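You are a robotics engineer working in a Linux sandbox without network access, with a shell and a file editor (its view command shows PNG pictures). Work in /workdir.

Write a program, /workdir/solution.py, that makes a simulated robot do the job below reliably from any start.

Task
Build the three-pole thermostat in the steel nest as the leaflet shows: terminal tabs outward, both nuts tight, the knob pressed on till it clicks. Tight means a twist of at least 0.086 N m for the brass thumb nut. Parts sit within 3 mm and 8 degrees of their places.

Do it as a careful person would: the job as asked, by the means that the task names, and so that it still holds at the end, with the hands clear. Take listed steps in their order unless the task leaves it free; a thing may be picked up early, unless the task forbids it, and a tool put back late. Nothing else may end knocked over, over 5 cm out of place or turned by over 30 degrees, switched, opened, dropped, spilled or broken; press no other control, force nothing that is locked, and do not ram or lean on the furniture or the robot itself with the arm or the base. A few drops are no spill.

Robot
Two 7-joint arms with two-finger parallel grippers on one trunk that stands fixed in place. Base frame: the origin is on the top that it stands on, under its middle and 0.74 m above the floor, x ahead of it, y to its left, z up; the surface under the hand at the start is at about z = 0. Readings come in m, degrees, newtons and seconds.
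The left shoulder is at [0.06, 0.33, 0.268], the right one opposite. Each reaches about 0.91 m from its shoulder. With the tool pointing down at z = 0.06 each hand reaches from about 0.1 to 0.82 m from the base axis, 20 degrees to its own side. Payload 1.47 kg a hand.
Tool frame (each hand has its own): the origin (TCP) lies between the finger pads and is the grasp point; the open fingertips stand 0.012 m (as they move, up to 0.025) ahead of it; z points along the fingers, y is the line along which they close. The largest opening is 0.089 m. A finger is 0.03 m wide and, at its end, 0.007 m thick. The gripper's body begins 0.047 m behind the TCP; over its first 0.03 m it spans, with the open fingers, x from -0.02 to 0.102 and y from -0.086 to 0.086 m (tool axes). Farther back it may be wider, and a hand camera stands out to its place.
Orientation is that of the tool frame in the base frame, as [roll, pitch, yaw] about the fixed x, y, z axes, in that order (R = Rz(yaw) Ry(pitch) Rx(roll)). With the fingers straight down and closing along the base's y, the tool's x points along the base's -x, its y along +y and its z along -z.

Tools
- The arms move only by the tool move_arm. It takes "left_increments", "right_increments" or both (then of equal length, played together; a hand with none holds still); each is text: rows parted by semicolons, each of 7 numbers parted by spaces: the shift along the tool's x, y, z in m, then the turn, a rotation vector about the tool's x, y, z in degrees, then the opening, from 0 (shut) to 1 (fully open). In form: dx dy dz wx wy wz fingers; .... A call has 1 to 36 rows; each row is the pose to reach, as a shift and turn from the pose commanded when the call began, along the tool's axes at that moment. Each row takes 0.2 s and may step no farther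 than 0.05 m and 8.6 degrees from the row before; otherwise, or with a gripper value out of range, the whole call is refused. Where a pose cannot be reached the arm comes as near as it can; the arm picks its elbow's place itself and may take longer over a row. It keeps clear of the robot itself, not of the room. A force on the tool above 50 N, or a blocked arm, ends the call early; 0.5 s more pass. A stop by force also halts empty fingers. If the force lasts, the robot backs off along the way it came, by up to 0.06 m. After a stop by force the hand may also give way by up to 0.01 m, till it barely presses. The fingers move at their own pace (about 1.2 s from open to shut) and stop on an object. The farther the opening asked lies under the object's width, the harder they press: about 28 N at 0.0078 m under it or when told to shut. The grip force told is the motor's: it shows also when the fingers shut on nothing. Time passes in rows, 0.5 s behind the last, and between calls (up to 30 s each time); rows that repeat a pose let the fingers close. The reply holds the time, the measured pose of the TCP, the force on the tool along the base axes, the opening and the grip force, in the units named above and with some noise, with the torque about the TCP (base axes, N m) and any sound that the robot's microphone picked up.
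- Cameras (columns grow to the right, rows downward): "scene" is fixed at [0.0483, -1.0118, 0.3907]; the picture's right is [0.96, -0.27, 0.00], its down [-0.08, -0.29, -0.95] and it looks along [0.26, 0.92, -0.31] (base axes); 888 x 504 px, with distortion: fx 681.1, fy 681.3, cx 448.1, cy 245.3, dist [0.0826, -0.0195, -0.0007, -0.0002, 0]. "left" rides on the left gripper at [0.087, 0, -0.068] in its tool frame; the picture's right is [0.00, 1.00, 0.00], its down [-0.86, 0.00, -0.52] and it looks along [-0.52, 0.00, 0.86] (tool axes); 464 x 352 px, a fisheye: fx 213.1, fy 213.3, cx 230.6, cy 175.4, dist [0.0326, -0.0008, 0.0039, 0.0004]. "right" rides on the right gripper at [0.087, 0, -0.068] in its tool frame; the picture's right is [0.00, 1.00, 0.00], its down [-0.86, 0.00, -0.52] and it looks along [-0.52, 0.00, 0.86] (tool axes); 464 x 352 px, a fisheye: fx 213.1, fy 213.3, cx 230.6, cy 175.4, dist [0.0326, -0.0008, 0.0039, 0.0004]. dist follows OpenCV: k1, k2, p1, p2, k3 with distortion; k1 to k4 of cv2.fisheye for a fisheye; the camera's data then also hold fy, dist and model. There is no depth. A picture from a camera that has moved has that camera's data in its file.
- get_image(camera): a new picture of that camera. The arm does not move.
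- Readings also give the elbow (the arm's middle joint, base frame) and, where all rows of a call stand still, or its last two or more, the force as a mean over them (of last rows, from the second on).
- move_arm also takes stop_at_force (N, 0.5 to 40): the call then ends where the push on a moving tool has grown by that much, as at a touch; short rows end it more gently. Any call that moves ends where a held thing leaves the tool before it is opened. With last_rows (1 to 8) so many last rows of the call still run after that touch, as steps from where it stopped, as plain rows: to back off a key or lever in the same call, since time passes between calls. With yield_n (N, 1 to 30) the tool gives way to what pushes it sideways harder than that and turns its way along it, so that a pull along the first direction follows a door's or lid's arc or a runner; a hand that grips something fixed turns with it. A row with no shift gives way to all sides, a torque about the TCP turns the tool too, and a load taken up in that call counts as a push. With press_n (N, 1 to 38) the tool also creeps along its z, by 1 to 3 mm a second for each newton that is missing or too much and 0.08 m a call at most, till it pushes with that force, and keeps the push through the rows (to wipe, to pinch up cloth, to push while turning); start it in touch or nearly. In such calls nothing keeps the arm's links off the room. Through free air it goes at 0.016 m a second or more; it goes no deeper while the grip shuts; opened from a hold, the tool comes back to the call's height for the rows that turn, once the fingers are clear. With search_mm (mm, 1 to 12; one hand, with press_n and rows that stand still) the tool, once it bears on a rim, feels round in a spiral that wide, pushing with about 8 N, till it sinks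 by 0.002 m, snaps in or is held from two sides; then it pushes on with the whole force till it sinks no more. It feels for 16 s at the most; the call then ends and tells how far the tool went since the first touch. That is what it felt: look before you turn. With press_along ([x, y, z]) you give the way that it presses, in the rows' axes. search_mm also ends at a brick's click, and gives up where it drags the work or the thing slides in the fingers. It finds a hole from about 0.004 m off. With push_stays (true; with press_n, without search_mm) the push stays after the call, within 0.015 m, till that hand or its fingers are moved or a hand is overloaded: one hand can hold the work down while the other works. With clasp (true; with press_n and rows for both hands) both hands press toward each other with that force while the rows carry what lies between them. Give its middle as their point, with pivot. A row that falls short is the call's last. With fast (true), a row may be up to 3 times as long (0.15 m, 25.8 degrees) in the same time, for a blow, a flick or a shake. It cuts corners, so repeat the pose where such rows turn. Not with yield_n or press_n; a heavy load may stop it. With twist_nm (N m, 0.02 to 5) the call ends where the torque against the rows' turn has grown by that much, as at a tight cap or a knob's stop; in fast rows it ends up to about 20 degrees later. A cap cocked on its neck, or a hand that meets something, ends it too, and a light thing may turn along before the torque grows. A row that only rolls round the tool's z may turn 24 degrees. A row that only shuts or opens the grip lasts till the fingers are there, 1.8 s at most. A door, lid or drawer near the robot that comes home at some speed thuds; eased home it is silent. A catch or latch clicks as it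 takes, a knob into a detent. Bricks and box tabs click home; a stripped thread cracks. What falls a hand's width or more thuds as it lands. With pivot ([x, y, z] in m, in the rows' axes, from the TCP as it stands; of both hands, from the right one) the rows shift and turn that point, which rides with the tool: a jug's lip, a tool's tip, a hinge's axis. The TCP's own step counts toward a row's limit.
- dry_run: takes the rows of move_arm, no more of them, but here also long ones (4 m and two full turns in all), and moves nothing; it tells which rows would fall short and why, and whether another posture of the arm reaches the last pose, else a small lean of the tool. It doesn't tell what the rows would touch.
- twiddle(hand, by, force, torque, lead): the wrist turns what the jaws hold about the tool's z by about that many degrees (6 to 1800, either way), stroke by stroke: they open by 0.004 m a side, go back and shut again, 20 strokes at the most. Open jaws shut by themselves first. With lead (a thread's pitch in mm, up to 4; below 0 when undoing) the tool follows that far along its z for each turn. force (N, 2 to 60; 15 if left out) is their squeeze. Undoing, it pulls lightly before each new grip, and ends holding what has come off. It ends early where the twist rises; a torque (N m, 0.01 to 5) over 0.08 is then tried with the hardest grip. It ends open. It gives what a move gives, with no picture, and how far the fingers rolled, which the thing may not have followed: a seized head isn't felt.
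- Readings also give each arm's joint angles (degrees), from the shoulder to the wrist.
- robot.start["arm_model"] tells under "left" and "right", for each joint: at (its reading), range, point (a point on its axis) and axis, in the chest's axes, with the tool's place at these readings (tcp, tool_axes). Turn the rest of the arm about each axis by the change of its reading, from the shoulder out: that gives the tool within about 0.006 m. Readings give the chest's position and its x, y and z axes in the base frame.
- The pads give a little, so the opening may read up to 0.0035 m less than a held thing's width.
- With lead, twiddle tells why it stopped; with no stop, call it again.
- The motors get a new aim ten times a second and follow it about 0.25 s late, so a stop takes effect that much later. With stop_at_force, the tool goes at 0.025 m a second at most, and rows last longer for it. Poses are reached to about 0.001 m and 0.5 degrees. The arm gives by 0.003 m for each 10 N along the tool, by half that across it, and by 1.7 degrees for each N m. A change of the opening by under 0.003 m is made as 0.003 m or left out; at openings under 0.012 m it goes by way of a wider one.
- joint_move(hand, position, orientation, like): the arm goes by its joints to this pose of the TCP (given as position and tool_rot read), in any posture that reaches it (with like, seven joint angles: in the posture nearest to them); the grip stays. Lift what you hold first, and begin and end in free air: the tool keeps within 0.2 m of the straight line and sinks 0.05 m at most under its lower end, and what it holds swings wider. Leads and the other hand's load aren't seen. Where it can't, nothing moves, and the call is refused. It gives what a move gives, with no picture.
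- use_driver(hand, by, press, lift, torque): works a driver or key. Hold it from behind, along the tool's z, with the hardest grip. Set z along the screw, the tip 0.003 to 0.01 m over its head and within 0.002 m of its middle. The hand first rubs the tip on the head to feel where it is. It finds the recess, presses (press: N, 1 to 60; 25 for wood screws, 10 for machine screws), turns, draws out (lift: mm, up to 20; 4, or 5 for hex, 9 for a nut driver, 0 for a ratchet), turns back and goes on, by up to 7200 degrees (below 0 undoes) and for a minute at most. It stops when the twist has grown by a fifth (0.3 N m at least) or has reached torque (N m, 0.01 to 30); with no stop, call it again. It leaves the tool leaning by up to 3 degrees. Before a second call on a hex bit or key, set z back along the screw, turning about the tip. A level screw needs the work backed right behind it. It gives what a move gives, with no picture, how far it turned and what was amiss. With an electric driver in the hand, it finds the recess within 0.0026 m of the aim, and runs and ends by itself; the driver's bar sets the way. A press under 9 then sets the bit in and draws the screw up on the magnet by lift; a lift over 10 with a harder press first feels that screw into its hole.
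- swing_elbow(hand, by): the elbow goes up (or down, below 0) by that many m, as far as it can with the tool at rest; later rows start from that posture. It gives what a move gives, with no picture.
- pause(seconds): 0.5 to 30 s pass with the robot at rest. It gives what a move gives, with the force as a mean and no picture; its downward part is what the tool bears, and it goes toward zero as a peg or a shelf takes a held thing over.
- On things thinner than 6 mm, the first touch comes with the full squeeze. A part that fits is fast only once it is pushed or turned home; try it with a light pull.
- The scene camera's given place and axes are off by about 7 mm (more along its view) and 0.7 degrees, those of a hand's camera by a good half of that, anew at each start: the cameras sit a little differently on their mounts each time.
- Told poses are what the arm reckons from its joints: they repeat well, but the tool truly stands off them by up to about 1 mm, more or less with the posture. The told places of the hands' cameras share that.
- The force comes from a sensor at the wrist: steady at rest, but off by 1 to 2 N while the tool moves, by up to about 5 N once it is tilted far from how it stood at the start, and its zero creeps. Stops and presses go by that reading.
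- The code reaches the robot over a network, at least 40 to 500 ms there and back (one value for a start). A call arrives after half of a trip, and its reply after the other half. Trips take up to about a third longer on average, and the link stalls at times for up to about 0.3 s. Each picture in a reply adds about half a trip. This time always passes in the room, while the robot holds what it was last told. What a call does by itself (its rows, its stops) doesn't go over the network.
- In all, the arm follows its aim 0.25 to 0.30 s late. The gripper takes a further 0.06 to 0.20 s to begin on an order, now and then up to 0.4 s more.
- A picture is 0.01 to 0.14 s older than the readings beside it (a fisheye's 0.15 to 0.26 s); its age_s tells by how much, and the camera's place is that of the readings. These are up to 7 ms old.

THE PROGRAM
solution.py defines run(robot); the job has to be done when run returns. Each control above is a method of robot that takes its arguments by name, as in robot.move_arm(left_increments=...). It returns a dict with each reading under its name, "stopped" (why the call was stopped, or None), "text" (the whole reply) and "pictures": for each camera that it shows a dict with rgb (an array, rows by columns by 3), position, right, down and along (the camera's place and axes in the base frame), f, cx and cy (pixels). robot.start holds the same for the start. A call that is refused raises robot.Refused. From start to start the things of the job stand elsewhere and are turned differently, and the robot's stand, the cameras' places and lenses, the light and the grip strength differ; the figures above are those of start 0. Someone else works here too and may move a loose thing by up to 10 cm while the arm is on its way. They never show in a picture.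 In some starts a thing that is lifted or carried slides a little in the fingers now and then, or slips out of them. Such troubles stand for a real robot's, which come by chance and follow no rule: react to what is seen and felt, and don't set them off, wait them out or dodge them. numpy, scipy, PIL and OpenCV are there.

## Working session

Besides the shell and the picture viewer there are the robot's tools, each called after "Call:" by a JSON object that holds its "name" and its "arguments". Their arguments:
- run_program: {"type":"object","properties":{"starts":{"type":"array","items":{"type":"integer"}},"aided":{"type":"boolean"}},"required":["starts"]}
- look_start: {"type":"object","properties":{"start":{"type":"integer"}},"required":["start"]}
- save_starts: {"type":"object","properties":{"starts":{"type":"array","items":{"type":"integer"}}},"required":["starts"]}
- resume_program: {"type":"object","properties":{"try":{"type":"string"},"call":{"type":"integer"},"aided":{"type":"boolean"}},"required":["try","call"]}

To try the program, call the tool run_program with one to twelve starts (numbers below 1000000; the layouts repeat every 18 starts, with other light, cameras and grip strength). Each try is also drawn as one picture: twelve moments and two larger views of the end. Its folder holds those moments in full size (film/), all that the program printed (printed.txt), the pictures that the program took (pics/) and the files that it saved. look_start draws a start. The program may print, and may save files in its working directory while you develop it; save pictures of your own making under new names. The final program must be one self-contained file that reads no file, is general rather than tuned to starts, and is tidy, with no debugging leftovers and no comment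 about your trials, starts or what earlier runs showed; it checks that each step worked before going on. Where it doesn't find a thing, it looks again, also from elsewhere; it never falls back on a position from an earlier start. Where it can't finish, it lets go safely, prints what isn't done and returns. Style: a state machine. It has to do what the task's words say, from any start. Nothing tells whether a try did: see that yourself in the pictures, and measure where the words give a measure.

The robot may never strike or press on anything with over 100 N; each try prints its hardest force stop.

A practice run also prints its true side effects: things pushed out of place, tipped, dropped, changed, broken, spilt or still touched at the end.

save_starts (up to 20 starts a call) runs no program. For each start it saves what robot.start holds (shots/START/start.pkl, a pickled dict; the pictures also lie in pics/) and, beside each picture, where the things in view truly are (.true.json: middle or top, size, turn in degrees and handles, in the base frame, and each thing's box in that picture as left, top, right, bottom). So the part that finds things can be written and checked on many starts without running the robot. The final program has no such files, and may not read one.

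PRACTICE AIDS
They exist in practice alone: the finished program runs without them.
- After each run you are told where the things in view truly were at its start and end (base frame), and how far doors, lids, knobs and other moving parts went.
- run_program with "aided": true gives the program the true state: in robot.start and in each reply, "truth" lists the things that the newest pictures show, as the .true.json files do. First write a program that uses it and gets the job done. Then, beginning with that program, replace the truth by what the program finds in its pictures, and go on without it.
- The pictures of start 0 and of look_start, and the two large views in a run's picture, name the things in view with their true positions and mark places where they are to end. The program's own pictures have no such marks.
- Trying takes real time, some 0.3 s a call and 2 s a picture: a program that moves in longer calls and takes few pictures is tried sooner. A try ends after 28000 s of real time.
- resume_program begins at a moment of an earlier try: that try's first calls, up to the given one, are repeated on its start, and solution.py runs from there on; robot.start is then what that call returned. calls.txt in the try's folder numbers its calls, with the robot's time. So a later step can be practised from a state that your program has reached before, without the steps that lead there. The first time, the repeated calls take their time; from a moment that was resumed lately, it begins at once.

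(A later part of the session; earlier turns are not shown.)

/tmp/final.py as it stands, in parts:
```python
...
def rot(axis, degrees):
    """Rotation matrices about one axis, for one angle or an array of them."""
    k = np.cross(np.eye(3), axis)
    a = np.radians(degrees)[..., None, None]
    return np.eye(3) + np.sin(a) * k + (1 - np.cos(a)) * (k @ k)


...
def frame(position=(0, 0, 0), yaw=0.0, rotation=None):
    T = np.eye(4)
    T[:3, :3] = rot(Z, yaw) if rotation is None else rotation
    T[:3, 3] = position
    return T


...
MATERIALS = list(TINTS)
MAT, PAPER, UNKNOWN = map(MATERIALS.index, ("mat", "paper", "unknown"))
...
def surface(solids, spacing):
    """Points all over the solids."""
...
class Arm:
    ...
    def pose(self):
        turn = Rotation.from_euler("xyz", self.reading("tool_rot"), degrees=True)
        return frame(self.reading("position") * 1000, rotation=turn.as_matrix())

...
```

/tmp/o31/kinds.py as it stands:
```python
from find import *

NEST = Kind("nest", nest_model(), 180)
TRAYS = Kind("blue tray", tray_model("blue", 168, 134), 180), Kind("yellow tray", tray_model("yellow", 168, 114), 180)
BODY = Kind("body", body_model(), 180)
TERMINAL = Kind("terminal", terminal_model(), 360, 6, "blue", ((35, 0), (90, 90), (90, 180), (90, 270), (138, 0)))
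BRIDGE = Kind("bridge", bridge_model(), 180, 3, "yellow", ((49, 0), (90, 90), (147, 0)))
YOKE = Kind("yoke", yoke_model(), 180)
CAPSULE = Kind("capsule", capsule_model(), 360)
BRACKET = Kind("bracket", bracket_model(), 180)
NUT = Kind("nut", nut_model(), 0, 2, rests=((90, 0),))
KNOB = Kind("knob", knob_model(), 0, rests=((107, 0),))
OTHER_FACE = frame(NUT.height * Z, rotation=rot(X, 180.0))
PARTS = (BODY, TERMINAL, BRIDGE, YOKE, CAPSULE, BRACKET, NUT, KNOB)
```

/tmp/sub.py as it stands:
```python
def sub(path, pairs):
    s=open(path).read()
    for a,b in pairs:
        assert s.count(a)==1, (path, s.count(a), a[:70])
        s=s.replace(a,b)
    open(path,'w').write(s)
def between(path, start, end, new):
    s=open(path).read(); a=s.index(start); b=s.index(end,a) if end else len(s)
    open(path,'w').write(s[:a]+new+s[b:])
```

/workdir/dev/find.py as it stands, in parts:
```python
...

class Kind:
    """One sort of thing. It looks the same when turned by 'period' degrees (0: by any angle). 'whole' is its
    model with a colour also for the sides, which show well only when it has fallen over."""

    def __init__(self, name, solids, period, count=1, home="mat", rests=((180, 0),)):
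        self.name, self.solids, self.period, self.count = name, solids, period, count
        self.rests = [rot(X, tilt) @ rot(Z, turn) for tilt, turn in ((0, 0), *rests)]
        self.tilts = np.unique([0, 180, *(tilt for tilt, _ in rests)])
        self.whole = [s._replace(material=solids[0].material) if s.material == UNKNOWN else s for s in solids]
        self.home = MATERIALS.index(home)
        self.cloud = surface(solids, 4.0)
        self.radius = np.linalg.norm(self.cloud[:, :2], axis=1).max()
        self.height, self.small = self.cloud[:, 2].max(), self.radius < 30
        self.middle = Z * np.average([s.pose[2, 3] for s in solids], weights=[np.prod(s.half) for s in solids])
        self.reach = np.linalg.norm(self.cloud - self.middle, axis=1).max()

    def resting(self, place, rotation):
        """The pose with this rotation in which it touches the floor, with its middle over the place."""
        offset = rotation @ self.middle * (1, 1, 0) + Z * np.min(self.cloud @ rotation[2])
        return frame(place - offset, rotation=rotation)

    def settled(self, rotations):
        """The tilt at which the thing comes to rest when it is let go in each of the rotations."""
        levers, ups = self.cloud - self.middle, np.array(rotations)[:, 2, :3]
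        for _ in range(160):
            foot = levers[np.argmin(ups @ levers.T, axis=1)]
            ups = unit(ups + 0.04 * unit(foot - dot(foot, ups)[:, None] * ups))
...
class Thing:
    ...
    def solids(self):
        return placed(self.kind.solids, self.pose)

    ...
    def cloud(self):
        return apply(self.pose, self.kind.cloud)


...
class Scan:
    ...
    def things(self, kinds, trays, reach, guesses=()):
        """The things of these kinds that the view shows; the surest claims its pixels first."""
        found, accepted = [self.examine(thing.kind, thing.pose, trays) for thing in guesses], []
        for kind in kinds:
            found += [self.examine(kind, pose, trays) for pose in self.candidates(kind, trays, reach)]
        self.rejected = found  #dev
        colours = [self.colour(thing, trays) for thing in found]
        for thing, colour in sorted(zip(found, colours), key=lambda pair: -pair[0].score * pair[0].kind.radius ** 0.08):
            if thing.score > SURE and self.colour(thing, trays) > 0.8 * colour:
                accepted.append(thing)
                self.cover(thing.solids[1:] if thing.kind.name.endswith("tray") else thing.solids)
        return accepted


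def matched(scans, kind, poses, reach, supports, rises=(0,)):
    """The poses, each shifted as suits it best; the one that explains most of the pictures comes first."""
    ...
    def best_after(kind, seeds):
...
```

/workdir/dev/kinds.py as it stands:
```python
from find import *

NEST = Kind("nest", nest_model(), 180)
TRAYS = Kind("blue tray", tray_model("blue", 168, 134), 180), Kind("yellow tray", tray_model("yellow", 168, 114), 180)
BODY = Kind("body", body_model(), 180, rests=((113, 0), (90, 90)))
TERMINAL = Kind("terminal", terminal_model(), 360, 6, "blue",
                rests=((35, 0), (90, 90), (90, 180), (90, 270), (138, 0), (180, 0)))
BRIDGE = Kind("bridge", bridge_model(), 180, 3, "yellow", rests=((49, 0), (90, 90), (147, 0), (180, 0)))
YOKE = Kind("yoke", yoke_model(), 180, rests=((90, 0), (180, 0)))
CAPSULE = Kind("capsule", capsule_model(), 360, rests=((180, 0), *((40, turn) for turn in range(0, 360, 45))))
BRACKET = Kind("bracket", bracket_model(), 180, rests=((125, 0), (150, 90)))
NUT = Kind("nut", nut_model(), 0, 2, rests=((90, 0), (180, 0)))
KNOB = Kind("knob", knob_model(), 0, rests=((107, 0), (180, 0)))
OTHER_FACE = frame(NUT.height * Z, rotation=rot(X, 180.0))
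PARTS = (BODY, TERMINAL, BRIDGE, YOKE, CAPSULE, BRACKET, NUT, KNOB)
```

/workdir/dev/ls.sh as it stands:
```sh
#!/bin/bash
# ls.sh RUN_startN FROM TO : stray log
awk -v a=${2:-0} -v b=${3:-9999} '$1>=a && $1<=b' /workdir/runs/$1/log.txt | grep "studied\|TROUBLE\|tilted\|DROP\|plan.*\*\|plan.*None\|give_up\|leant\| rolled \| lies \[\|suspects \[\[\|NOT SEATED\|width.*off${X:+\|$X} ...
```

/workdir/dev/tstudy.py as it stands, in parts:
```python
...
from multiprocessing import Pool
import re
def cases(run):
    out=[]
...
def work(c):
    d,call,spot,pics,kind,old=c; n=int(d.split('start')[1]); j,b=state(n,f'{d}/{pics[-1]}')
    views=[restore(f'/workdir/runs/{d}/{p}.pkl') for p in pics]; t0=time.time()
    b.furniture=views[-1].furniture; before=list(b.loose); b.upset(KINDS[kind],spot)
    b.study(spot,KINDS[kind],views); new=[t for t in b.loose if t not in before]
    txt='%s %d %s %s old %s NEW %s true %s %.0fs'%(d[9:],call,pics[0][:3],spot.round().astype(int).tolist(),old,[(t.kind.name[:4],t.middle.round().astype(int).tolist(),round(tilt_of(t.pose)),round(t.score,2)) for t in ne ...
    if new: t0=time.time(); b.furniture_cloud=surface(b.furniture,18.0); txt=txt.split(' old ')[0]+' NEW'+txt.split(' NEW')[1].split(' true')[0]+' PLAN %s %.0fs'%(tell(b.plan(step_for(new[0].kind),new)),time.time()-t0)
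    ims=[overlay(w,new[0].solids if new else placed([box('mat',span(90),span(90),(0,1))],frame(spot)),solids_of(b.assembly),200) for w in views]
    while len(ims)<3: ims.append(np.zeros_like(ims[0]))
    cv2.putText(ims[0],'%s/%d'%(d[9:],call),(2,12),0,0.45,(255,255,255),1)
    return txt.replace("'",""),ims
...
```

Call:
{"name": "run_program", "arguments": {"starts": [0,1,2,4,5,7,10,13], "aided": true}}

```text
start 0: the program ran to its end; ended at 1702 s after 665 calls; force stops 0; side effects: none; picture: runs/047_start0/film.png
truly, at the start (base frame, m): ceramic switch body middle [0.222, 0.233, 0.036], turned -124.0 degrees; brass terminal middle [0.195, 0.076, 0.013], turned -107.0 degrees; brass terminal middle [0.185, 0.032, 0.013], turned -102.0 degrees; brass terminal middle [0.176, -0.011, 0.013], turned -97.0 degrees; brass terminal middle [0.24, 0.065, 0.013], turned -107.0 degrees; brass terminal middle [0.23, 0.022, 0.013], turned -102.0 degrees; brass terminal middle [0.221, -0.021, 0.013], turned -97.0 degrees; contact bridge middle [0.404, 0.064, 0.02], turned -59.0 degrees; contact bridge middle [0.425, 0.025, 0.02], turned -63.0 degrees; contact bridge middle [0.445, -0.013, 0.02], turned -67.0 degrees; pusher yoke middle [0.222, -0.238, 0.005], turned 136.0 degrees; sensor capsule middle [0.492, -0.486, 0.008], turned -2.0 degrees; spindle bracket middle [0.331, -0.487, 0.016], turned -163.0 degrees; brass thumb nut middle [0.334, -0.254, 0.005], turned 84.0 degrees; brass thumb nut middle [0.395, -0.363, 0.005], turned 162.0 degrees; dial knob middle [0.413, -0.23, 0.01], turned 33.0 degrees
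truly, at the end (base frame, m): ceramic switch body middle [0.33, -0.149, 0.048], turned -90.0 degrees; brass terminal middle [0.307, -0.13, 0.029], turned -90.0 degrees; brass terminal middle [0.307, -0.169, 0.029], turned -90.0 degrees; brass terminal middle [0.354, -0.168, 0.029], turned 92.0 degrees; brass terminal middle [0.307, -0.149, 0.029], turned -90.0 degrees; contact bridge middle [0.331, -0.169, 0.035], turned -89.0 degrees; contact bridge middle [0.33, -0.149, 0.036], turned -90.0 degrees; contact bridge middle [0.331, -0.13, 0.035], turned -90.0 degrees; pusher yoke middle [0.331, -0.149, 0.055], turned -90.0 degrees; sensor capsule middle [0.334, -0.149, 0.064], turned -105.0 degrees; spindle bracket middle [0.31, -0.22, 0.045], turned -106.0 degrees; brass thumb nut middle [0.334, -0.255, 0.005], turned 84.0 degrees; brass thumb nut middle [0.395, -0.363, 0.005], turned 162.0 degrees; dial knob middle [0.413, -0.23, 0.01], turned 33.0 degrees
carry: let go on purpose
carry: let go on purpose
carry: let go on purpose
carry: let go on purpose
carry: let go on purpose
carry: let go on purpose
Not done: bracket

start 1: the program ran to its end; ended at 2725 s after 1019 calls; force stops 0; side effects: none; picture: runs/047_start1/film.png
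truly, at the start (base frame, m): ceramic switch body middle [0.42, 0.32, 0.036], turned 54.0 degrees; brass terminal middle [0.183, 0.194, 0.013], turned -78.0 degrees; brass terminal middle [0.195, 0.151, 0.013], turned -73.0 degrees; brass terminal middle [0.207, 0.108, 0.013], turned -68.0 degrees; brass terminal middle [0.227, 0.206, 0.013], turned -78.0 degrees; brass terminal middle [0.239, 0.163, 0.013], turned -73.0 degrees; brass terminal middle [0.251, 0.121, 0.013], turned -68.0 degrees; contact bridge middle [0.384, 0.157, 0.02], turned -75.0 degrees; contact bridge middle [0.394, 0.114, 0.02], turned -79.0 degrees; contact bridge middle [0.403, 0.071, 0.02], turned -83.0 degrees; pusher yoke middle [0.387, -0.336, 0.005], turned -133.0 degrees; sensor capsule middle [0.159, -0.082, 0.008], turned -39.0 degrees; spindle bracket middle [0.38, -0.23, 0.016], turned 155.0 degrees; brass thumb nut middle [0.264, -0.116, 0.005], turned 66.0 degrees; brass thumb nut middle [0.182, -0.259, 0.005], turned 15.0 degrees; dial knob middle [0.353, -0.135, 0.01], turned -6.0 degrees
truly, at the end (base frame, m): ceramic switch body middle [0.33, -0.05, 0.048], turned 90.0 degrees; brass terminal middle [0.306, -0.069, 0.029], turned -90.0 degrees; brass terminal middle [0.354, -0.032, 0.029], turned 87.0 degrees; brass terminal middle [0.306, -0.05, 0.029], turned -91.0 degrees; brass terminal middle [0.307, -0.031, 0.029], turned -91.0 degrees; contact bridge middle [0.33, -0.031, 0.035], turned -90.0 degrees; contact bridge middle [0.33, -0.05, 0.036], turned -90.0 degrees; contact bridge middle [0.33, -0.069, 0.035], turned -91.0 degrees; pusher yoke middle [0.33, -0.05, 0.055], turned -90.0 degrees; sensor capsule middle [0.333, -0.05, 0.064], turned -90.0 degrees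; spindle bracket middle [0.33, -0.05, 0.084], turned -90.0 degrees; brass thumb nut middle [0.264, -0.116, 0.005], turned 66.0 degrees; brass thumb nut middle [0.182, -0.259, 0.005], turned 15.0 degrees; dial knob middle [0.353, -0.136, 0.01], turned -4.0 degrees
carry: let go on purpose
carry: let go on purpose
carry: let go on purpose
carry: let go on purpose
carry: let go on purpose
carry: let go on purpose
inspect: no free way for the right hand
inspect: no free way for the right hand
inspect: no free way for the right hand
grasp: the fingers did not get hold of the bracket
grasp: the fingers did not get hold of the bracket
inspect: no free way for the left hand
approach: the left hand does not get there
The thermostat is built.

start 2: the program ran to its end; ended at 774 s after 279 calls; force stops 0; side effects: none; picture: runs/047_start2/film.png
truly, at the start (base frame, m): ceramic switch body middle [0.266, 0.337, 0.036], turned 144.0 degrees; brass terminal middle [0.225, 0.053, 0.013], turned -89.0 degrees; brass terminal middle [0.229, 0.008, 0.013], turned -84.0 degrees; brass terminal middle [0.234, -0.036, 0.013], turned -79.0 degrees; brass terminal middle [0.271, 0.057, 0.013], turned -89.0 degrees; brass terminal middle [0.275, 0.013, 0.013], turned -84.0 degrees; brass terminal middle [0.279, -0.032, 0.013], turned -79.0 degrees; contact bridge middle [0.481, 0.132, 0.02], turned -74.0 degrees; contact bridge middle [0.491, 0.09, 0.02], turned -78.0 degrees; contact bridge middle [0.501, 0.047, 0.02], turned -82.0 degrees; pusher yoke middle [0.286, -0.297, 0.005], turned -143.0 degrees; sensor capsule middle [0.227, -0.144, 0.008], turned -88.0 degrees; spindle bracket middle [0.487, -0.315, 0.016], turned -40.0 degrees; brass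 thumb nut middle [0.436, -0.108, 0.005], turned 42.0 degrees; brass thumb nut middle [0.336, -0.18, 0.005], turned -59.0 degrees; dial knob middle [0.346, -0.414, 0.01], turned -52.0 degrees
truly, at the end (base frame, m): ceramic switch body middle [0.457, -0.296, 0.044], turned -88.0 degrees; brass terminal middle [0.225, 0.053, 0.013], turned -89.0 degrees; brass terminal middle [0.229, 0.008, 0.013], turned -84.0 degrees; brass terminal middle [0.233, -0.036, 0.013], turned -79.0 degrees; brass terminal middle [0.271, 0.057, 0.013], turned -89.0 degrees; brass terminal middle [0.275, 0.013, 0.013], turned -84.0 degrees; brass terminal middle [0.279, -0.032, 0.013], turned -79.0 degrees; contact bridge middle [0.481, 0.132, 0.02], turned -74.0 degrees; contact bridge middle [0.491, 0.09, 0.02], turned -78.0 degrees; contact bridge middle [0.501, 0.047, 0.02], turned -82.0 degrees; pusher yoke middle [0.286, -0.297, 0.005], turned -143.0 degrees; sensor capsule middle [0.227, -0.144, 0.008], turned -88.0 degrees; spindle bracket middle [0.497, -0.31, 0.016], turned -37.0 degrees; brass thumb nut middle [0.494, -0.177, 0.005], turned 42.0 degrees; brass thumb nut middle [0.336, -0.18, 0.005], turned -59.0 degrees; dial knob middle [0.346, -0.414, 0.01], turned -52.0 degrees
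carry: let go on purpose
carry: let go on purpose
set_down: the place for the body is not free
set_down: the place for the body is not free
set_down: the place for the body is not free
set_down: the place for the body is not free
set_down: the place for the body is not free
grasp: the fingers did not get hold of the body
set_down: the place for the body is not free
set_down: the place for the body is not free
set_down: the place for the body is not free
set_down: the place for the body is not free
grasp: the fingers did not get hold of the body
grasp: the fingers did not get hold of the body
Not done: switch body, terminal 1, terminal 2, terminal 3, terminal 4, terminal 5, terminal 6, bridge 1, bridge 2, bridge 3, yoke, capsule, bracket

start 4: the program ran to its end; ended at 1974 s after 801 calls; force stops 0; side effects: none; picture: runs/047_start4/film.png
truly, at the start (base frame, m): ceramic switch body middle [0.5, 0.165, 0.036], turned -30.0 degrees; brass terminal middle [0.318, 0.08, 0.013], turned -110.0 degrees; brass terminal middle [0.305, 0.037, 0.013], turned -105.0 degrees; brass terminal middle [0.293, -0.005, 0.013], turned -100.0 degrees; brass terminal middle [0.362, 0.067, 0.013], turned -110.0 degrees; brass terminal middle [0.35, 0.025, 0.013], turned -105.0 degrees; brass terminal middle [0.337, -0.018, 0.013], turned -100.0 degrees; contact bridge middle [0.484, -0.022, 0.02], turned -80.0 degrees; contact bridge middle [0.489, -0.066, 0.02], turned -84.0 degrees; contact bridge middle [0.494, -0.11, 0.02], turned -88.0 degrees; pusher yoke middle [0.466, -0.432, 0.005], turned -156.0 degrees; sensor capsule middle [0.405, -0.316, 0.008], turned 103.0 degrees; spindle bracket middle [0.233, -0.218, 0.016], turned 103.0 degrees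; brass thumb nut middle [0.656, -0.473, 0.005], turned 172.0 degrees; brass thumb nut middle [0.218, -0.341, 0.005], turned -149.0 degrees; dial knob middle [0.517, -0.241, 0.01], turned -172.0 degrees
truly, at the end (base frame, m): ceramic switch body middle [0.38, -0.2, 0.048], turned -90.0 degrees; brass terminal middle [0.404, -0.2, 0.029], turned 90.0 degrees; brass terminal middle [0.404, -0.181, 0.029], turned 90.0 degrees; brass terminal middle [0.357, -0.2, 0.029], turned -90.0 degrees; brass terminal middle [0.404, -0.219, 0.029], turned 90.0 degrees; brass terminal middle [0.357, -0.219, 0.029], turned -90.0 degrees; contact bridge middle [0.38, -0.219, 0.035], turned -90.0 degrees; contact bridge middle [0.38, -0.181, 0.035], turned -90.0 degrees; contact bridge middle [0.381, -0.2, 0.036], turned -90.0 degrees; pusher yoke middle [0.38, -0.2, 0.055], turned -90.0 degrees; sensor capsule middle [0.383, -0.2, 0.064], turned -90.0 degrees; spindle bracket middle [0.381, -0.2, 0.084], turned -89.0 degrees; brass thumb nut middle [0.656, -0.473, 0.005], turned 172.0 degrees; brass thumb nut middle [0.218, -0.341, 0.005], turned -149.0 degrees; dial knob middle [0.517, -0.241, 0.01], turned -172.0 degrees
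carry: let go on purpose
carry: let go on purpose
grasp: the fingers did not get hold of the terminal
carry: let go on purpose
carry: let go on purpose
carry: let go on purpose
carry: let go on purpose
The thermostat is built.

start 5: the program ran to its end; ended at 1428 s after 675 calls; force stops 0; side effects: none; picture: runs/047_start5/film.png
truly, at the start (base frame, m): ceramic switch body middle [0.157, -0.187, 0.036], turned 30.0 degrees; brass terminal middle [0.267, -0.093, 0.013], turned 1.0 degrees; brass terminal middle [0.311, -0.089, 0.013], turned 6.0 degrees; brass terminal middle [0.356, -0.085, 0.013], turned 11.0 degrees; brass terminal middle [0.263, -0.047, 0.013], turned 1.0 degrees; brass terminal middle [0.307, -0.043, 0.013], turned 6.0 degrees; brass terminal middle [0.351, -0.039, 0.013], turned 11.0 degrees; contact bridge middle [0.249, 0.144, 0.02], turned 30.0 degrees; contact bridge middle [0.288, 0.165, 0.02], turned 26.0 degrees; contact bridge middle [0.327, 0.185, 0.02], turned 22.0 degrees; pusher yoke middle [0.455, 0.124, 0.005], turned 65.0 degrees; sensor capsule middle [0.54, -0.114, 0.008], turned -56.0 degrees; spindle bracket middle [0.79, 0.02, 0.016], turned 52.0 degrees; brass thumb nut middle [0.79, -0.087, 0.005], turned -128.0 degrees; brass thumb nut middle [0.599, 0.034, 0.005], turned -89.0 degrees; dial knob middle [0.697, -0.135, 0.01], turned -13.0 degrees
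truly, at the end (base frame, m): ceramic switch body middle [0.5, 0.03, 0.048], turned 0.0 degrees; brass terminal middle [0.501, 0.006, 0.029], turned 0.0 degrees; brass terminal middle [0.52, 0.006, 0.029], turned 0.0 degrees; brass terminal middle [0.519, 0.054, 0.029], turned -180.0 degrees; brass terminal middle [0.482, 0.006, 0.029], turned -1.0 degrees; contact bridge middle [0.501, 0.029, 0.036], turned 0.0 degrees; contact bridge middle [0.519, 0.03, 0.035], turned -3.0 degrees; contact bridge middle [0.482, 0.029, 0.035], turned 0.0 degrees; pusher yoke middle [0.501, 0.029, 0.055], turned -180.0 degrees; sensor capsule middle [0.501, 0.032, 0.064], turned 0.0 degrees; spindle bracket middle [0.501, 0.03, 0.084], turned 0.0 degrees; brass thumb nut middle [0.79, -0.087, 0.005], turned -128.0 degrees; brass thumb nut middle [0.599, 0.034, 0.005], turned -89.0 degrees; dial knob middle [0.697, -0.135, 0.01], turned -13.0 degrees; bridge tray middle [0.288, 0.165, 0.007], turned 27.0 degrees; leaflet middle [0.618, 0.298, 0.133], turned 1.0 degrees
carry: let go on purpose
carry: let go on purpose
carry: let go on purpose
carry: let go on purpose
carry: let go on purpose
carry: let go on purpose
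The thermostat is built.

start 7: the program ran to its end; ended at 1407 s after 623 calls; force stops 0; side effects: none; picture: runs/047_start7/film.png
truly, at the start (base frame, m): ceramic switch body middle [0.269, 0.3, 0.036], turned -129.0 degrees; brass terminal middle [0.209, 0.113, 0.013], turned -94.0 degrees; brass terminal middle [0.209, 0.069, 0.013], turned -89.0 degrees; brass terminal middle [0.209, 0.024, 0.013], turned -84.0 degrees; brass terminal middle [0.255, 0.114, 0.013], turned -94.0 degrees; brass terminal middle [0.255, 0.069, 0.013], turned -89.0 degrees; brass terminal middle [0.255, 0.025, 0.013], turned -84.0 degrees; contact bridge middle [0.435, 0.144, 0.02], turned -112.0 degrees; contact bridge middle [0.416, 0.104, 0.02], turned -116.0 degrees; contact bridge middle [0.397, 0.064, 0.02], turned -120.0 degrees; pusher yoke middle [0.198, -0.129, 0.005], turned 25.0 degrees; sensor capsule middle [0.446, -0.113, 0.008], turned -22.0 degrees; spindle bracket middle [0.292, -0.257, 0.016], turned 87.0 degrees; brass thumb nut middle [0.305, -0.416, 0.005], turned 156.0 degrees; brass thumb nut middle [0.447, -0.429, 0.005], turned -69.0 degrees; dial knob middle [0.386, -0.277, 0.01], turned -109.0 degrees
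truly, at the end (base frame, m): ceramic switch body middle [0.33, -0.1, 0.048], turned 90.0 degrees; brass terminal middle [0.354, -0.1, 0.029], turned 92.0 degrees; brass terminal middle [0.354, -0.119, 0.029], turned 90.0 degrees; pusher yoke middle [0.33, -0.1, 0.055], turned 90.0 degrees; sensor capsule middle [0.332, -0.099, 0.064], turned -91.0 degrees; spindle bracket middle [0.33, -0.101, 0.084], turned 90.0 degrees; brass thumb nut middle [0.305, -0.416, 0.005], turned 156.0 degrees; brass thumb nut middle [0.447, -0.429, 0.005], turned -69.0 degrees; dial knob middle [0.386, -0.277, 0.01], turned -109.0 degrees
carry: let go on purpose
carry: let go on purpose
carry: let go on purpose
carry: let go on purpose
approach: no free way for the left hand
carry: let go on purpose
carry: the left hand does not get there
The thermostat is built.

start 10: the program ran to its end; ended at 2399 s after 926 calls; force stops 0; side effects: none; picture: runs/047_start10/film.png
truly, at the start (base frame, m): ceramic switch body middle [0.261, 0.398, 0.036], turned 5.0 degrees; brass terminal middle [0.187, 0.227, 0.013], turned -124.0 degrees; brass terminal middle [0.164, 0.189, 0.013], turned -119.0 degrees; brass terminal middle [0.142, 0.15, 0.013], turned -114.0 degrees; brass terminal middle [0.226, 0.204, 0.013], turned -124.0 degrees; brass terminal middle [0.204, 0.165, 0.013], turned -119.0 degrees; brass terminal middle [0.182, 0.127, 0.013], turned -114.0 degrees; contact bridge middle [0.406, 0.295, 0.02], turned -86.0 degrees; contact bridge middle [0.406, 0.251, 0.02], turned -90.0 degrees; contact bridge middle [0.407, 0.207, 0.02], turned -94.0 degrees; pusher yoke middle [0.411, 0.066, 0.005], turned 161.0 degrees; sensor capsule middle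 [0.346, -0.15, 0.008], turned -18.0 degrees; spindle bracket middle [0.267, -0.444, 0.016], turned 98.0 degrees; brass thumb nut middle [0.363, -0.259, 0.005], turned -142.0 degrees; brass thumb nut middle [0.447, -0.159, 0.005], turned -44.0 degrees; dial knob middle [0.214, -0.201, 0.01], turned 20.0 degrees
truly, at the end (base frame, m): ceramic switch body middle [0.33, 0.0, 0.048], turned -90.0 degrees; brass terminal middle [0.307, 0.001, 0.029], turned -90.0 degrees; brass terminal middle [0.354, 0.0, 0.029], turned 89.0 degrees; brass terminal middle [0.307, -0.018, 0.029], turned -88.0 degrees; brass terminal middle [0.354, -0.019, 0.029], turned 90.0 degrees; brass terminal middle [0.307, 0.02, 0.029], turned -90.0 degrees; brass terminal middle [0.354, 0.019, 0.029], turned 90.0 degrees; contact bridge middle [0.331, 0.0, 0.036], turned -92.0 degrees; contact bridge middle [0.331, 0.019, 0.035], turned -88.0 degrees; contact bridge middle [0.33, -0.019, 0.035], turned -91.0 degrees; pusher yoke middle [0.33, 0.0, 0.055], turned 90.0 degrees; sensor capsule middle [0.332, 0.0, 0.064], turned -90.0 degrees; spindle bracket middle [0.33, 0.001, 0.084], turned -90.0 degrees; brass thumb nut middle [0.363, -0.259, 0.005], turned -142.0 degrees; brass thumb nut middle [0.448, -0.151, 0.005], turned -53.0 degrees; dial knob middle [0.214, -0.204, 0.01], turned 17.0 degrees
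carry: let go on purpose
carry: let go on purpose
carry: stopped in row 6 (right hand): the held thing left the tool; the commanded pose is now the measured one
carry: let go on purpose
carry: let go on purpose
inspect: no free way for the left hand
carry: let go on purpose
carry: let go on purpose
The thermostat is built.

start 13: the program ran to its end; ended at 1238 s after 590 calls; force stops 0; side effects: none; picture: runs/047_start13/film.png
truly, at the start (base frame, m): ceramic switch body middle [0.629, 0.371, 0.036], turned 1.0 degrees; brass terminal middle [0.283, 0.254, 0.013], turned -130.0 degrees; brass terminal middle [0.257, 0.218, 0.013], turned -125.0 degrees; brass terminal middle [0.23, 0.183, 0.013], turned -120.0 degrees; brass terminal middle [0.32, 0.227, 0.013], turned -130.0 degrees; brass terminal middle [0.294, 0.191, 0.013], turned -125.0 degrees; brass terminal middle [0.267, 0.155, 0.013], turned -120.0 degrees; contact bridge middle [0.484, 0.283, 0.02], turned -101.0 degrees; contact bridge middle [0.473, 0.24, 0.02], turned -105.0 degrees; contact bridge middle [0.462, 0.198, 0.02], turned -109.0 degrees; pusher yoke middle [0.473, -0.222, 0.005], turned -137.0 degrees; sensor capsule middle [0.218, -0.186, 0.008], turned -57.0 degrees; spindle bracket middle [0.576, -0.277, 0.016], turned -48.0 degrees; brass thumb nut middle [0.54, -0.056, 0.005], turned 145.0 degrees; brass thumb nut middle [0.502, -0.116, 0.005], turned -151.0 degrees; dial knob middle [0.406, -0.364, 0.01], turned 176.0 degrees
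truly, at the end (base frame, m): ceramic switch body middle [0.38, 0.05, 0.048], turned 90.0 degrees; brass terminal middle [0.405, 0.051, 0.029], turned 90.0 degrees; brass terminal middle [0.357, 0.031, 0.029], turned -90.0 degrees; brass terminal middle [0.357, 0.05, 0.029], turned -90.0 degrees; brass terminal middle [0.357, 0.07, 0.029], turned -90.0 degrees; brass terminal middle [0.404, 0.069, 0.029], turned 86.0 degrees; brass terminal middle [0.404, 0.031, 0.029], turned 90.0 degrees; contact bridge middle [0.38, 0.051, 0.036], turned -90.0 degrees; contact bridge middle [0.381, 0.031, 0.035], turned 90.0 degrees; contact bridge middle [0.38, 0.069, 0.035], turned -91.0 degrees; pusher yoke middle [0.381, 0.05, 0.055], turned -90.0 degrees; sensor capsule middle [0.383, 0.05, 0.064], turned -91.0 degrees; spindle bracket middle [0.381, 0.051, 0.084], turned 89.0 degrees; brass thumb nut middle [0.54, -0.056, 0.005], turned 145.0 degrees; brass thumb nut middle [0.504, -0.116, 0.005], turned -151.0 degrees; dial knob middle [0.406, -0.364, 0.01], turned 176.0 degrees
carry: let go on purpose
carry: let go on purpose
carry: stopped in row 6 (right hand): the held thing left the tool; the commanded pose is now the measured one
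carry: let go on purpose
carry: stopped in row 5 (left hand): the held thing left the tool; the commanded pose is now the measured one
carry: let go on purpose
carry: let go on purpose
carry: let go on purpose
The thermostat is built.
```

```bash
cd /workdir/dev; X="stopped\|true load" W=190 ./ls.sh 047_start2 55 200 | sed 's/the commanded pose.*//' | head -42
```

```text
60 width 54.10 tool off [ 0.15 0.01 0.13 0.1 -0. -0.02]
64 DROPPING switch body 53 100 [375.49 -27.74 127.8 ]
66 TROUBLE let go on purpose
70 true tilted [('body', [347, -5, 44], 12)]
70 suspects [[340.0, 5.0, -1.0]]
72 true tilted [('body', [348, -5, 44], 12)]
78 studied [340.28 4.63 -1. ] 3 ('body(342,-5,16|0.93)', 12.0, ([343.73, -5.13, 18.35]))
78 plan right body*(342,-5,16|0.93) (53.9, 0, 0.0, 0.0) 62.90 cost 45.33 None [ 493.73 -457.67 2.03 1.79 1.78 15.8 ] leans 0.00 10.00
81 lies [ 0.77 0.41 0. 0. -0. -0.06] 0.98 624
86 width 54.40 tool off [ 0.2 0.1 0.13 -0.1 -0.1 -0.24]
93 ~ move_arm {'stop_at_force': 5} z 29.9 F [-0.4, -1.1, -0.7] w 54.4 ["stopped in row 14 (right hand): the force on the tool changed by as much as was asked; 
102 width 54.10 tool off [-0.33 -0.06 -0.07 0.1 -0. -0.11]
105 DROPPING switch body 176 100 [ 477.28 -271.24 127.91]
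107 TROUBLE let go on purpose
111 true tilted [('body', [480, -249, 41], 7)]
111 suspects [[483.0, -249.0, -1.0]]
119 studied [ 482.72 -249.43 -1. ] 3 ('body(478,-252,101|0.90)', 7.0, ([ 479.14, -251.32, 14.52]))
119 plan right body*(478,-252,101|0.90) (53.9, 0, 0.0, 0.0) 62.90 cost 33.88 None [ 493.61 -338. 3.1 4.62 4.23 101.05] leans -0.00 -5.00
121 lies [-0.01 -0.23 0. 0. -0. 0.08] 0.94 604
126 width 54.70 tool off [ 0.2 -0.15 -0.15 0.1 0.1 -0.32]
130 ~ move_arm {'stop_at_force': 6} z 54.3 F [-0.4, -0.1, -0.1] w 54.7 ["stopped in row 8 (right hand): the force on the tool changed by as much as was asked; 
131 ~ move_arm {'stop_at_force': 5} z 54.3 F [0.0, -0.2, 0.8] w 54.7 ["stopped in row 3 (right hand): the force on the tool changed by as much as was asked; 
131 TROUBLE the place for the body is not free
136 ~ move_arm {'stop_at_force': 6} z 54.4 F [0.1, 0.0, -1.2] w 54.7 ["stopped in row 8 (right hand): the force on the tool changed by as much as was asked; 
137 ~ move_arm {'stop_at_force': 5} z 54.4 F [-0.1, -0.2, -0.4] w 54.7 ["stopped in row 3 (right hand): the force on the tool changed by as much as was asked; 
137 TROUBLE the place for the body is not free
142 ~ move_arm {'stop_at_force': 6} z 55.5 F [-0.2, -0.2, -1.4] w 54.1 ["stopped in row 7 (right hand): the force on the tool changed by as much as was asked; 
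143 ~ move_arm {'stop_at_force': 5} z 53.1 F [-0.1, -0.1, 0.3] w 54.1 ["stopped in row 5 (right hand): the force on the tool changed by as much as was asked; 
143 TROUBLE the place for the body is not free
149 ~ move_arm {'stop_at_force': 6} z 52.6 F [-0.5, -0.7, 0.9] w 54.1 ["stopped in row 8 (right hand): the force on the tool changed by as much as was asked; 
150 ~ move_arm {'stop_at_force': 5} z 52.5 F [-0.6, -0.3, 0.6] w 54.1 ["stopped in row 4 (right hand): the force on the tool changed by as much as was asked; 
150 TROUBLE the place for the body is not free
156 ~ move_arm {'stop_at_force': 6} z 53.4 F [-0.3, -0.1, -1.1] w 54.1 ["stopped in row 8 (right hand): the force on the tool changed by as much as was asked; 
157 ~ move_arm {'stop_at_force': 5} z 53.4 F [0.3, 0.2, -1.2] w 54.1 ["stopped in row 3 (right hand): the force on the tool changed by as much as was asked; 
157 TROUBLE the place for the body is not free
159 ~ move_arm {'stop_at_force': 6} z 53.3 F [-0.7, -0.1, 1.2] w 54.1 ["stopped in row 2 (right hand): the force on the tool changed by as much as was asked; 
160 ~ move_arm {'stop_at_force': 5} z 53.3 F [0.0, 0.2, -1.2] w 54.1 ["stopped in row 4 (right hand): the force on the tool changed by as much as was asked; 
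164 true tilted [('body', [488, -360, 42], 8)]
173 studied [ 494.74 -339.99 0. ] 3 ('body(492,-357,2|0.91)', 8.0, ([ 491.03, -357.89, 16. ]))
173 plan right body*(492,-357,2|0.91) (53.9, 0, 0.0, 0.0) 62.90 cost 43.59 None [ 454.89 -296.62 3.33 6.18 -0.51 1.63] leans -0.00 -5.00
176 lies [ 0.38 0.12 0. -0. 0. -0.06] 0.96 620
180 ~ move_arm {'stop_at_force': 9} z 34.1 F [-1.1, -1.1, 2.6] w 62.9 ["stopped in row 5 (right hand): the force on the tool changed by as much as was asked; 
```

```bash
cd /workdir/dev; W=170 ./ls.sh 047_start0 500 | head -40; tail -n 8 /workdir/runs/047_start0/log.txt | cut -c1-200
```

```text
518 width 40.00 tool off [-0.03 0. -0.25 0.2 -0. 0.26]
520 DROPPING bracket 55 95.86 [ 325.1 -225.45 121.91]
522 TROUBLE let go on purpose
526 true tilted [('brac', [310, -220, 45], 58)]
526 suspects [[322.0, -188.0, 29.0]]
540 studied [ 321.67 -187.5 28.85] 3 ('brac(304,-165,102|0.38)', 10.0, ([ 302.52, -164.7 , 38.52]))
543 suspects [[411.0, -229.0, -1.0], [315.0, -219.0, -1.0]]
559 studied [ 314.62 -218.68 -1. ] 3 ('brac(317,-201,71|0.33)', 31.0, ([ 314.71, -204.57, 30.42]))
578 studied [ 411.32 -229.39 -1. ] 3 ('brac(380,-234,5|0.20)', 149.0, ([ 375.93, -234.43, 22.8 ]))
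587 suspects [[273.0, -132.0, -1.0]]
600 studied [ 272.95 -132.11 -1. ] 3 ('brac(305,-137,90|0.00)', 5.0, ([ 305.42, -136.65, -0.31]))
608 suspects [[351.0, -208.0, 14.0]]
624 studied [ 351.18 -207.88 14. ] 3 ('brac(309,-191,90|0.37)', 42.0, ([ 310.02, -196.12, 39.32]))
660 == give_up bracket
660 give_up bracket {'recover': 1, 'survey': 1, 'choose': 18, 'inspect': 5, 'search': 13}
 660 1689.1 give_up bracket {'recover': 1, 'survey': 1, 'choose': 18, 'inspect': 5, 'search': 13}
 660 1689.1 == recover bracket
 662 1693.7 == withdraw bracket
 662 1693.7 route right [ 649. -392.  258.] [ 240. -544.  300.] [-50. -40.   0. 139.   0.  80.   0.]
 663 1696.5       q [-17.   2.  -4. 101.   0.  77.  79.]
 664 1699.3       q [-21. -20. -12. 121.  -4.  79.  42.]
 665 1702.0       q [-23. -43. -20. 139. -13.  82.  14.]
 665 1702.0 == report bracket
```

```bash
cd /workdir/dev; export OMP_NUM_THREADS=1; PYTHONPATH=/tmp python - <<'E'
from sub import *
sub('kinds.py',[(''', rests=((180, 0), *((40, turn) for turn in range(0, 360, 45))))''',')')])
between('find.py','class Kind:','    def resting(','''class Kind:
    """One sort of thing. It looks the same when turned by 'period' degrees (0: by any angle). 'rests' are the tilts
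    and turns in which it may come to lie; a large thing may also lean on another. 'whole' is its model with a
    colour also for the sides, which show well only when it has fallen over."""

    def __init__(self, name, solids, period, count=1, home="mat", rests=((180, 0),)):
        self.name, self.solids, self.period, self.count = name, solids, period, count
        self.whole = [s._replace(material=solids[0].material) if s.material == UNKNOWN else s for s in solids]
        self.home = MATERIALS.index(home)
        self.cloud = surface(solids, 4.0)
        self.radius = np.linalg.norm(self.cloud[:, :2], axis=1).max()
        self.height, self.small = self.cloud[:, 2].max(), self.radius < 30
        self.middle = Z * np.average([s.pose[2, 3] for s in solids], weights=[np.prod(s.half) for s in solids])
        self.reach = np.linalg.norm(self.cloud - self.middle, axis=1).max()
        leans = [] if self.small else product((45,), range(0, period, 45))
        self.rests = [rot(X, tilt) @ rot(Z, turn) for tilt, turn in ((0, 0), *rests, *leans)]
        self.tilts = np.unique([0, 180, *(tilt for tilt, _ in rests)])

''')
sub('tstudy.py',[("if new: t0=time.time()","if new and PLAN: t0=time.time()"),("import re\n","import re,os\nPLAN=os.environ.get('PLAN')\n")])
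E
python tstudy.py 047 0/540 0/559 0/624 | sed 's/(body, [^)]*), //; s/(yoke, [^)]*), //' | cut -c1-230; cp /tmp/o.png /tmp/o1.png; python tstudy.py 046 0/716 0/789 1/853 | cut -c1-230; python - <<'E'
import cv2,numpy as np
cv2.imwrite('/tmp/o.png',np.vstack([cv2.imread('/tmp/o1.png'),cv2.imread('/tmp/o.png')]))
E
```

```text
0 540 073 [322, -188, 29] old (brac(304,-165,102|0.38), 10.0, ar NEW [] true [(caps, [334, -149, 64], 0), (brac, [310, -220, 45], 58), (nut, [334, -255, 5], 0)] 15s
0 559 077 [315, -219, -1] old (brac(317,-201,71|0.33), 31.0, arr NEW [(brac, [313, -210, 38], 53, 0.51)] true [(brac, [310, -220, 45], 58), (nut, [334, -255, 5], 0)] 14s
0 624 090 [351, -208, 14] old (brac(309,-191,90|0.37), 42.0, arr NEW [] true [(caps, [334, -149, 64], 0), (brac, [310, -220, 45], 58), (nut, [334, -255, 5], 0), (knob, [413, -230, 10], 0)] 15s
0 716 110 [316, -222, -1] old (brac(283,-217,-40|0.29), 115.0, a NEW [(caps, [299, -181, 43], 45, 0.65)] true [(caps, [301, -181, 45], 46), (brac, [269, -233, 20], 90), (nut, [348, -247, 7], 90)] 31s
0 789 126 [271, -216, -1] old (brac(268,-232,142|0.50), 114.0, a NEW [] true [(caps, [301, -181, 45], 46), (brac, [269, -233, 20], 90)] 32s
1 853 118 [352, -149, -1] old (brac(341,-142,76|0.75), 103.0, ar NEW [] true [(brac, [355, -149, 25], 102), (knob, [363, -141, 10], 0)] 29s
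```

View /tmp/o.png

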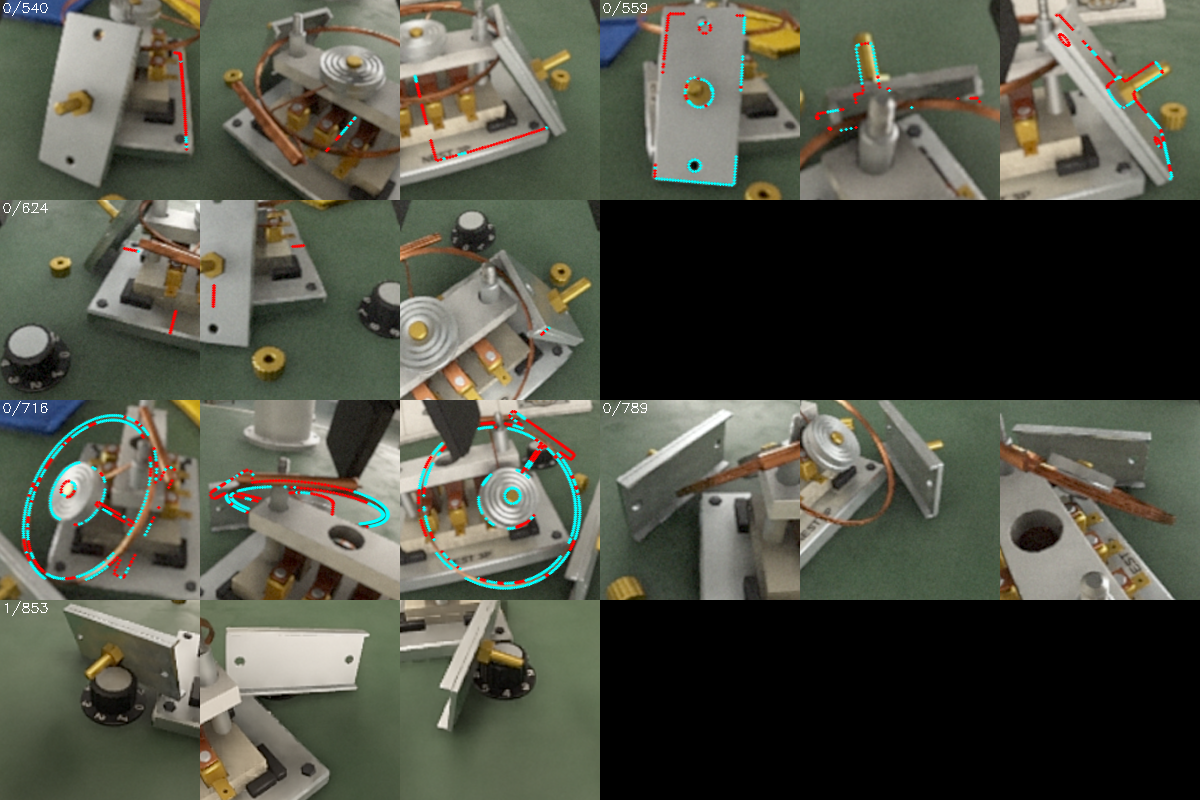

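```bash
cd /workdir/dev; export OMP_NUM_THREADS=1; PYTHONPATH=/tmp python - <<'E'
from sub import *
sub('kinds.py',[("rests=((125, 0), (150, 90))","rests=((90, 0), (125, 0), (150, 90))")])
sub('find.py',[("product((45,), range(0, period, 45))","product((35, 60), range(0, period, 90))")])
between('find.py','    for kind in kinds:\n        for rest in kind.rests:',None,'''    def turned(thing, turns):
        return [thing.pose @ frame(thing.kind.middle - turn @ thing.kind.middle, rotation=turn) for turn in turns]

    for kind in kinds:
        rises = (-8, -4, 0, 4, 9) if kind.small else np.arange(max(-28, -4 - spot[2]), 29, 4)
        for rest in kind.rests:
            yaws = range(0, 360 if abs(rest[2, 2]) < 0.99 else kind.period or 1, 15)
            poses = [kind.resting(spot, rot(Z, yaw) @ rest) for yaw in yaws]
            seeds = matched(scans, kind, poses, 12 + kind.radius / 2, supports, rises)
            best = best_after(kind, seeds[:2 if kind.small else 5])
    for _ in range(0 if best.kind.small else 2):
        nudges = [rot(axis, angle) for axis in (X, Y, Z) for angle in (-16, -8, 8, 16)]
        best = best_after(best.kind, matched(scans, best.kind, turned(best, nudges), 8, supports, range(-8, 9, 2))[:6])
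        best = best_after(best.kind, turned(best, [rot(Z, turn) for turn in range(15, best.kind.period, 15)]))
    turns = [rot(X, flip) @ rot(Z, turn) for flip in (0, 180) for turn in range(0, best.kind.period or 1, 90)]
    return best_after(best.kind, turned(best, turns))
''')
E
python tstudy.py 047 0/540 0/559 0/624 | sed 's/(body, [^)]*), //; s/(yoke, [^)]*), //' | cut -c1-230;  python tstudy.py 046 0/716 0/789 1/853 0/686 1/867 11/667 13/748 4/566 7/668 | sed 's/(body, [^)]*), //; s/(yoke, [^)]*), //; s/old.*NEW//' | cut -c1-230
```

```text
0 540 073 [322, -188, 29] old (brac(304,-165,102|0.38), 10.0, ar NEW [(brac, [310, -183, 45], 157, 0.49)] true [(caps, [334, -149, 64], 0), (brac, [310, -220, 45], 58), (nut, [334, -255, 5], 0)] 25s
0 559 077 [315, -219, -1] old (brac(317,-201,71|0.33), 31.0, arr NEW [(brac, [312, -213, 40], 59, 0.7)] true [(brac, [310, -220, 45], 58), (nut, [334, -255, 5], 0)] 23s
0 624 090 [351, -208, 14] old (brac(309,-191,90|0.37), 42.0, arr NEW [] true [(caps, [334, -149, 64], 0), (brac, [310, -220, 45], 58), (nut, [334, -255, 5], 0), (knob, [413, -230, 10], 0)] 23s
0 686 104 [306, -161, 29]  [(caps, [300, -165, 47], 48, 0.65)] true [(caps, [302, -166, 49], 49), (brac, [288, -207, 37], 56)] 45s
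0 716 110 [316, -222, -1]  [(brac, [278, -221, 20], 90, 0.58)] true [(caps, [301, -181, 45], 46), (brac, [269, -233, 20], 90), (nut, [348, -247, 7], 90)] 34s
0 789 126 [271, -216, -1]  [(brac, [274, -227, 20], 88, 0.7)] true [(caps, [301, -181, 45], 46), (brac, [269, -233, 20], 90)] 35s
1 853 118 [352, -149, -1]  [(brac, [348, -145, 26], 103, 0.75)] true [(brac, [355, -149, 25], 102), (knob, [363, -141, 10], 0)] 33s
1 867 123 [351, -42, 37]  [(caps, [348, -48, 64], 46, 0.82)] true [(caps, [349, -49, 63], 47)] 47s
11 667 092 [395, -23, -1]  [(caps, [371, -32, 35], 43, 0.76)] true [(caps, [372, -32, 35], 42)] 45s
13 748 128 [404, 41, 40]  [(caps, [399, 50, 64], 42, 0.79)] true [(caps, [400, 50, 64], 41)] 45s
4 566 088 [372, -283, -1]  [(caps, [384, -253, 33], 40, 0.73)] true [(caps, [384, -255, 33], 39)] 45s
7 668 095 [350, -143, 23]  [(caps, [354, -150, 34], 41, 0.85)] true [(caps, [355, -151, 34], 40)] 42s
```

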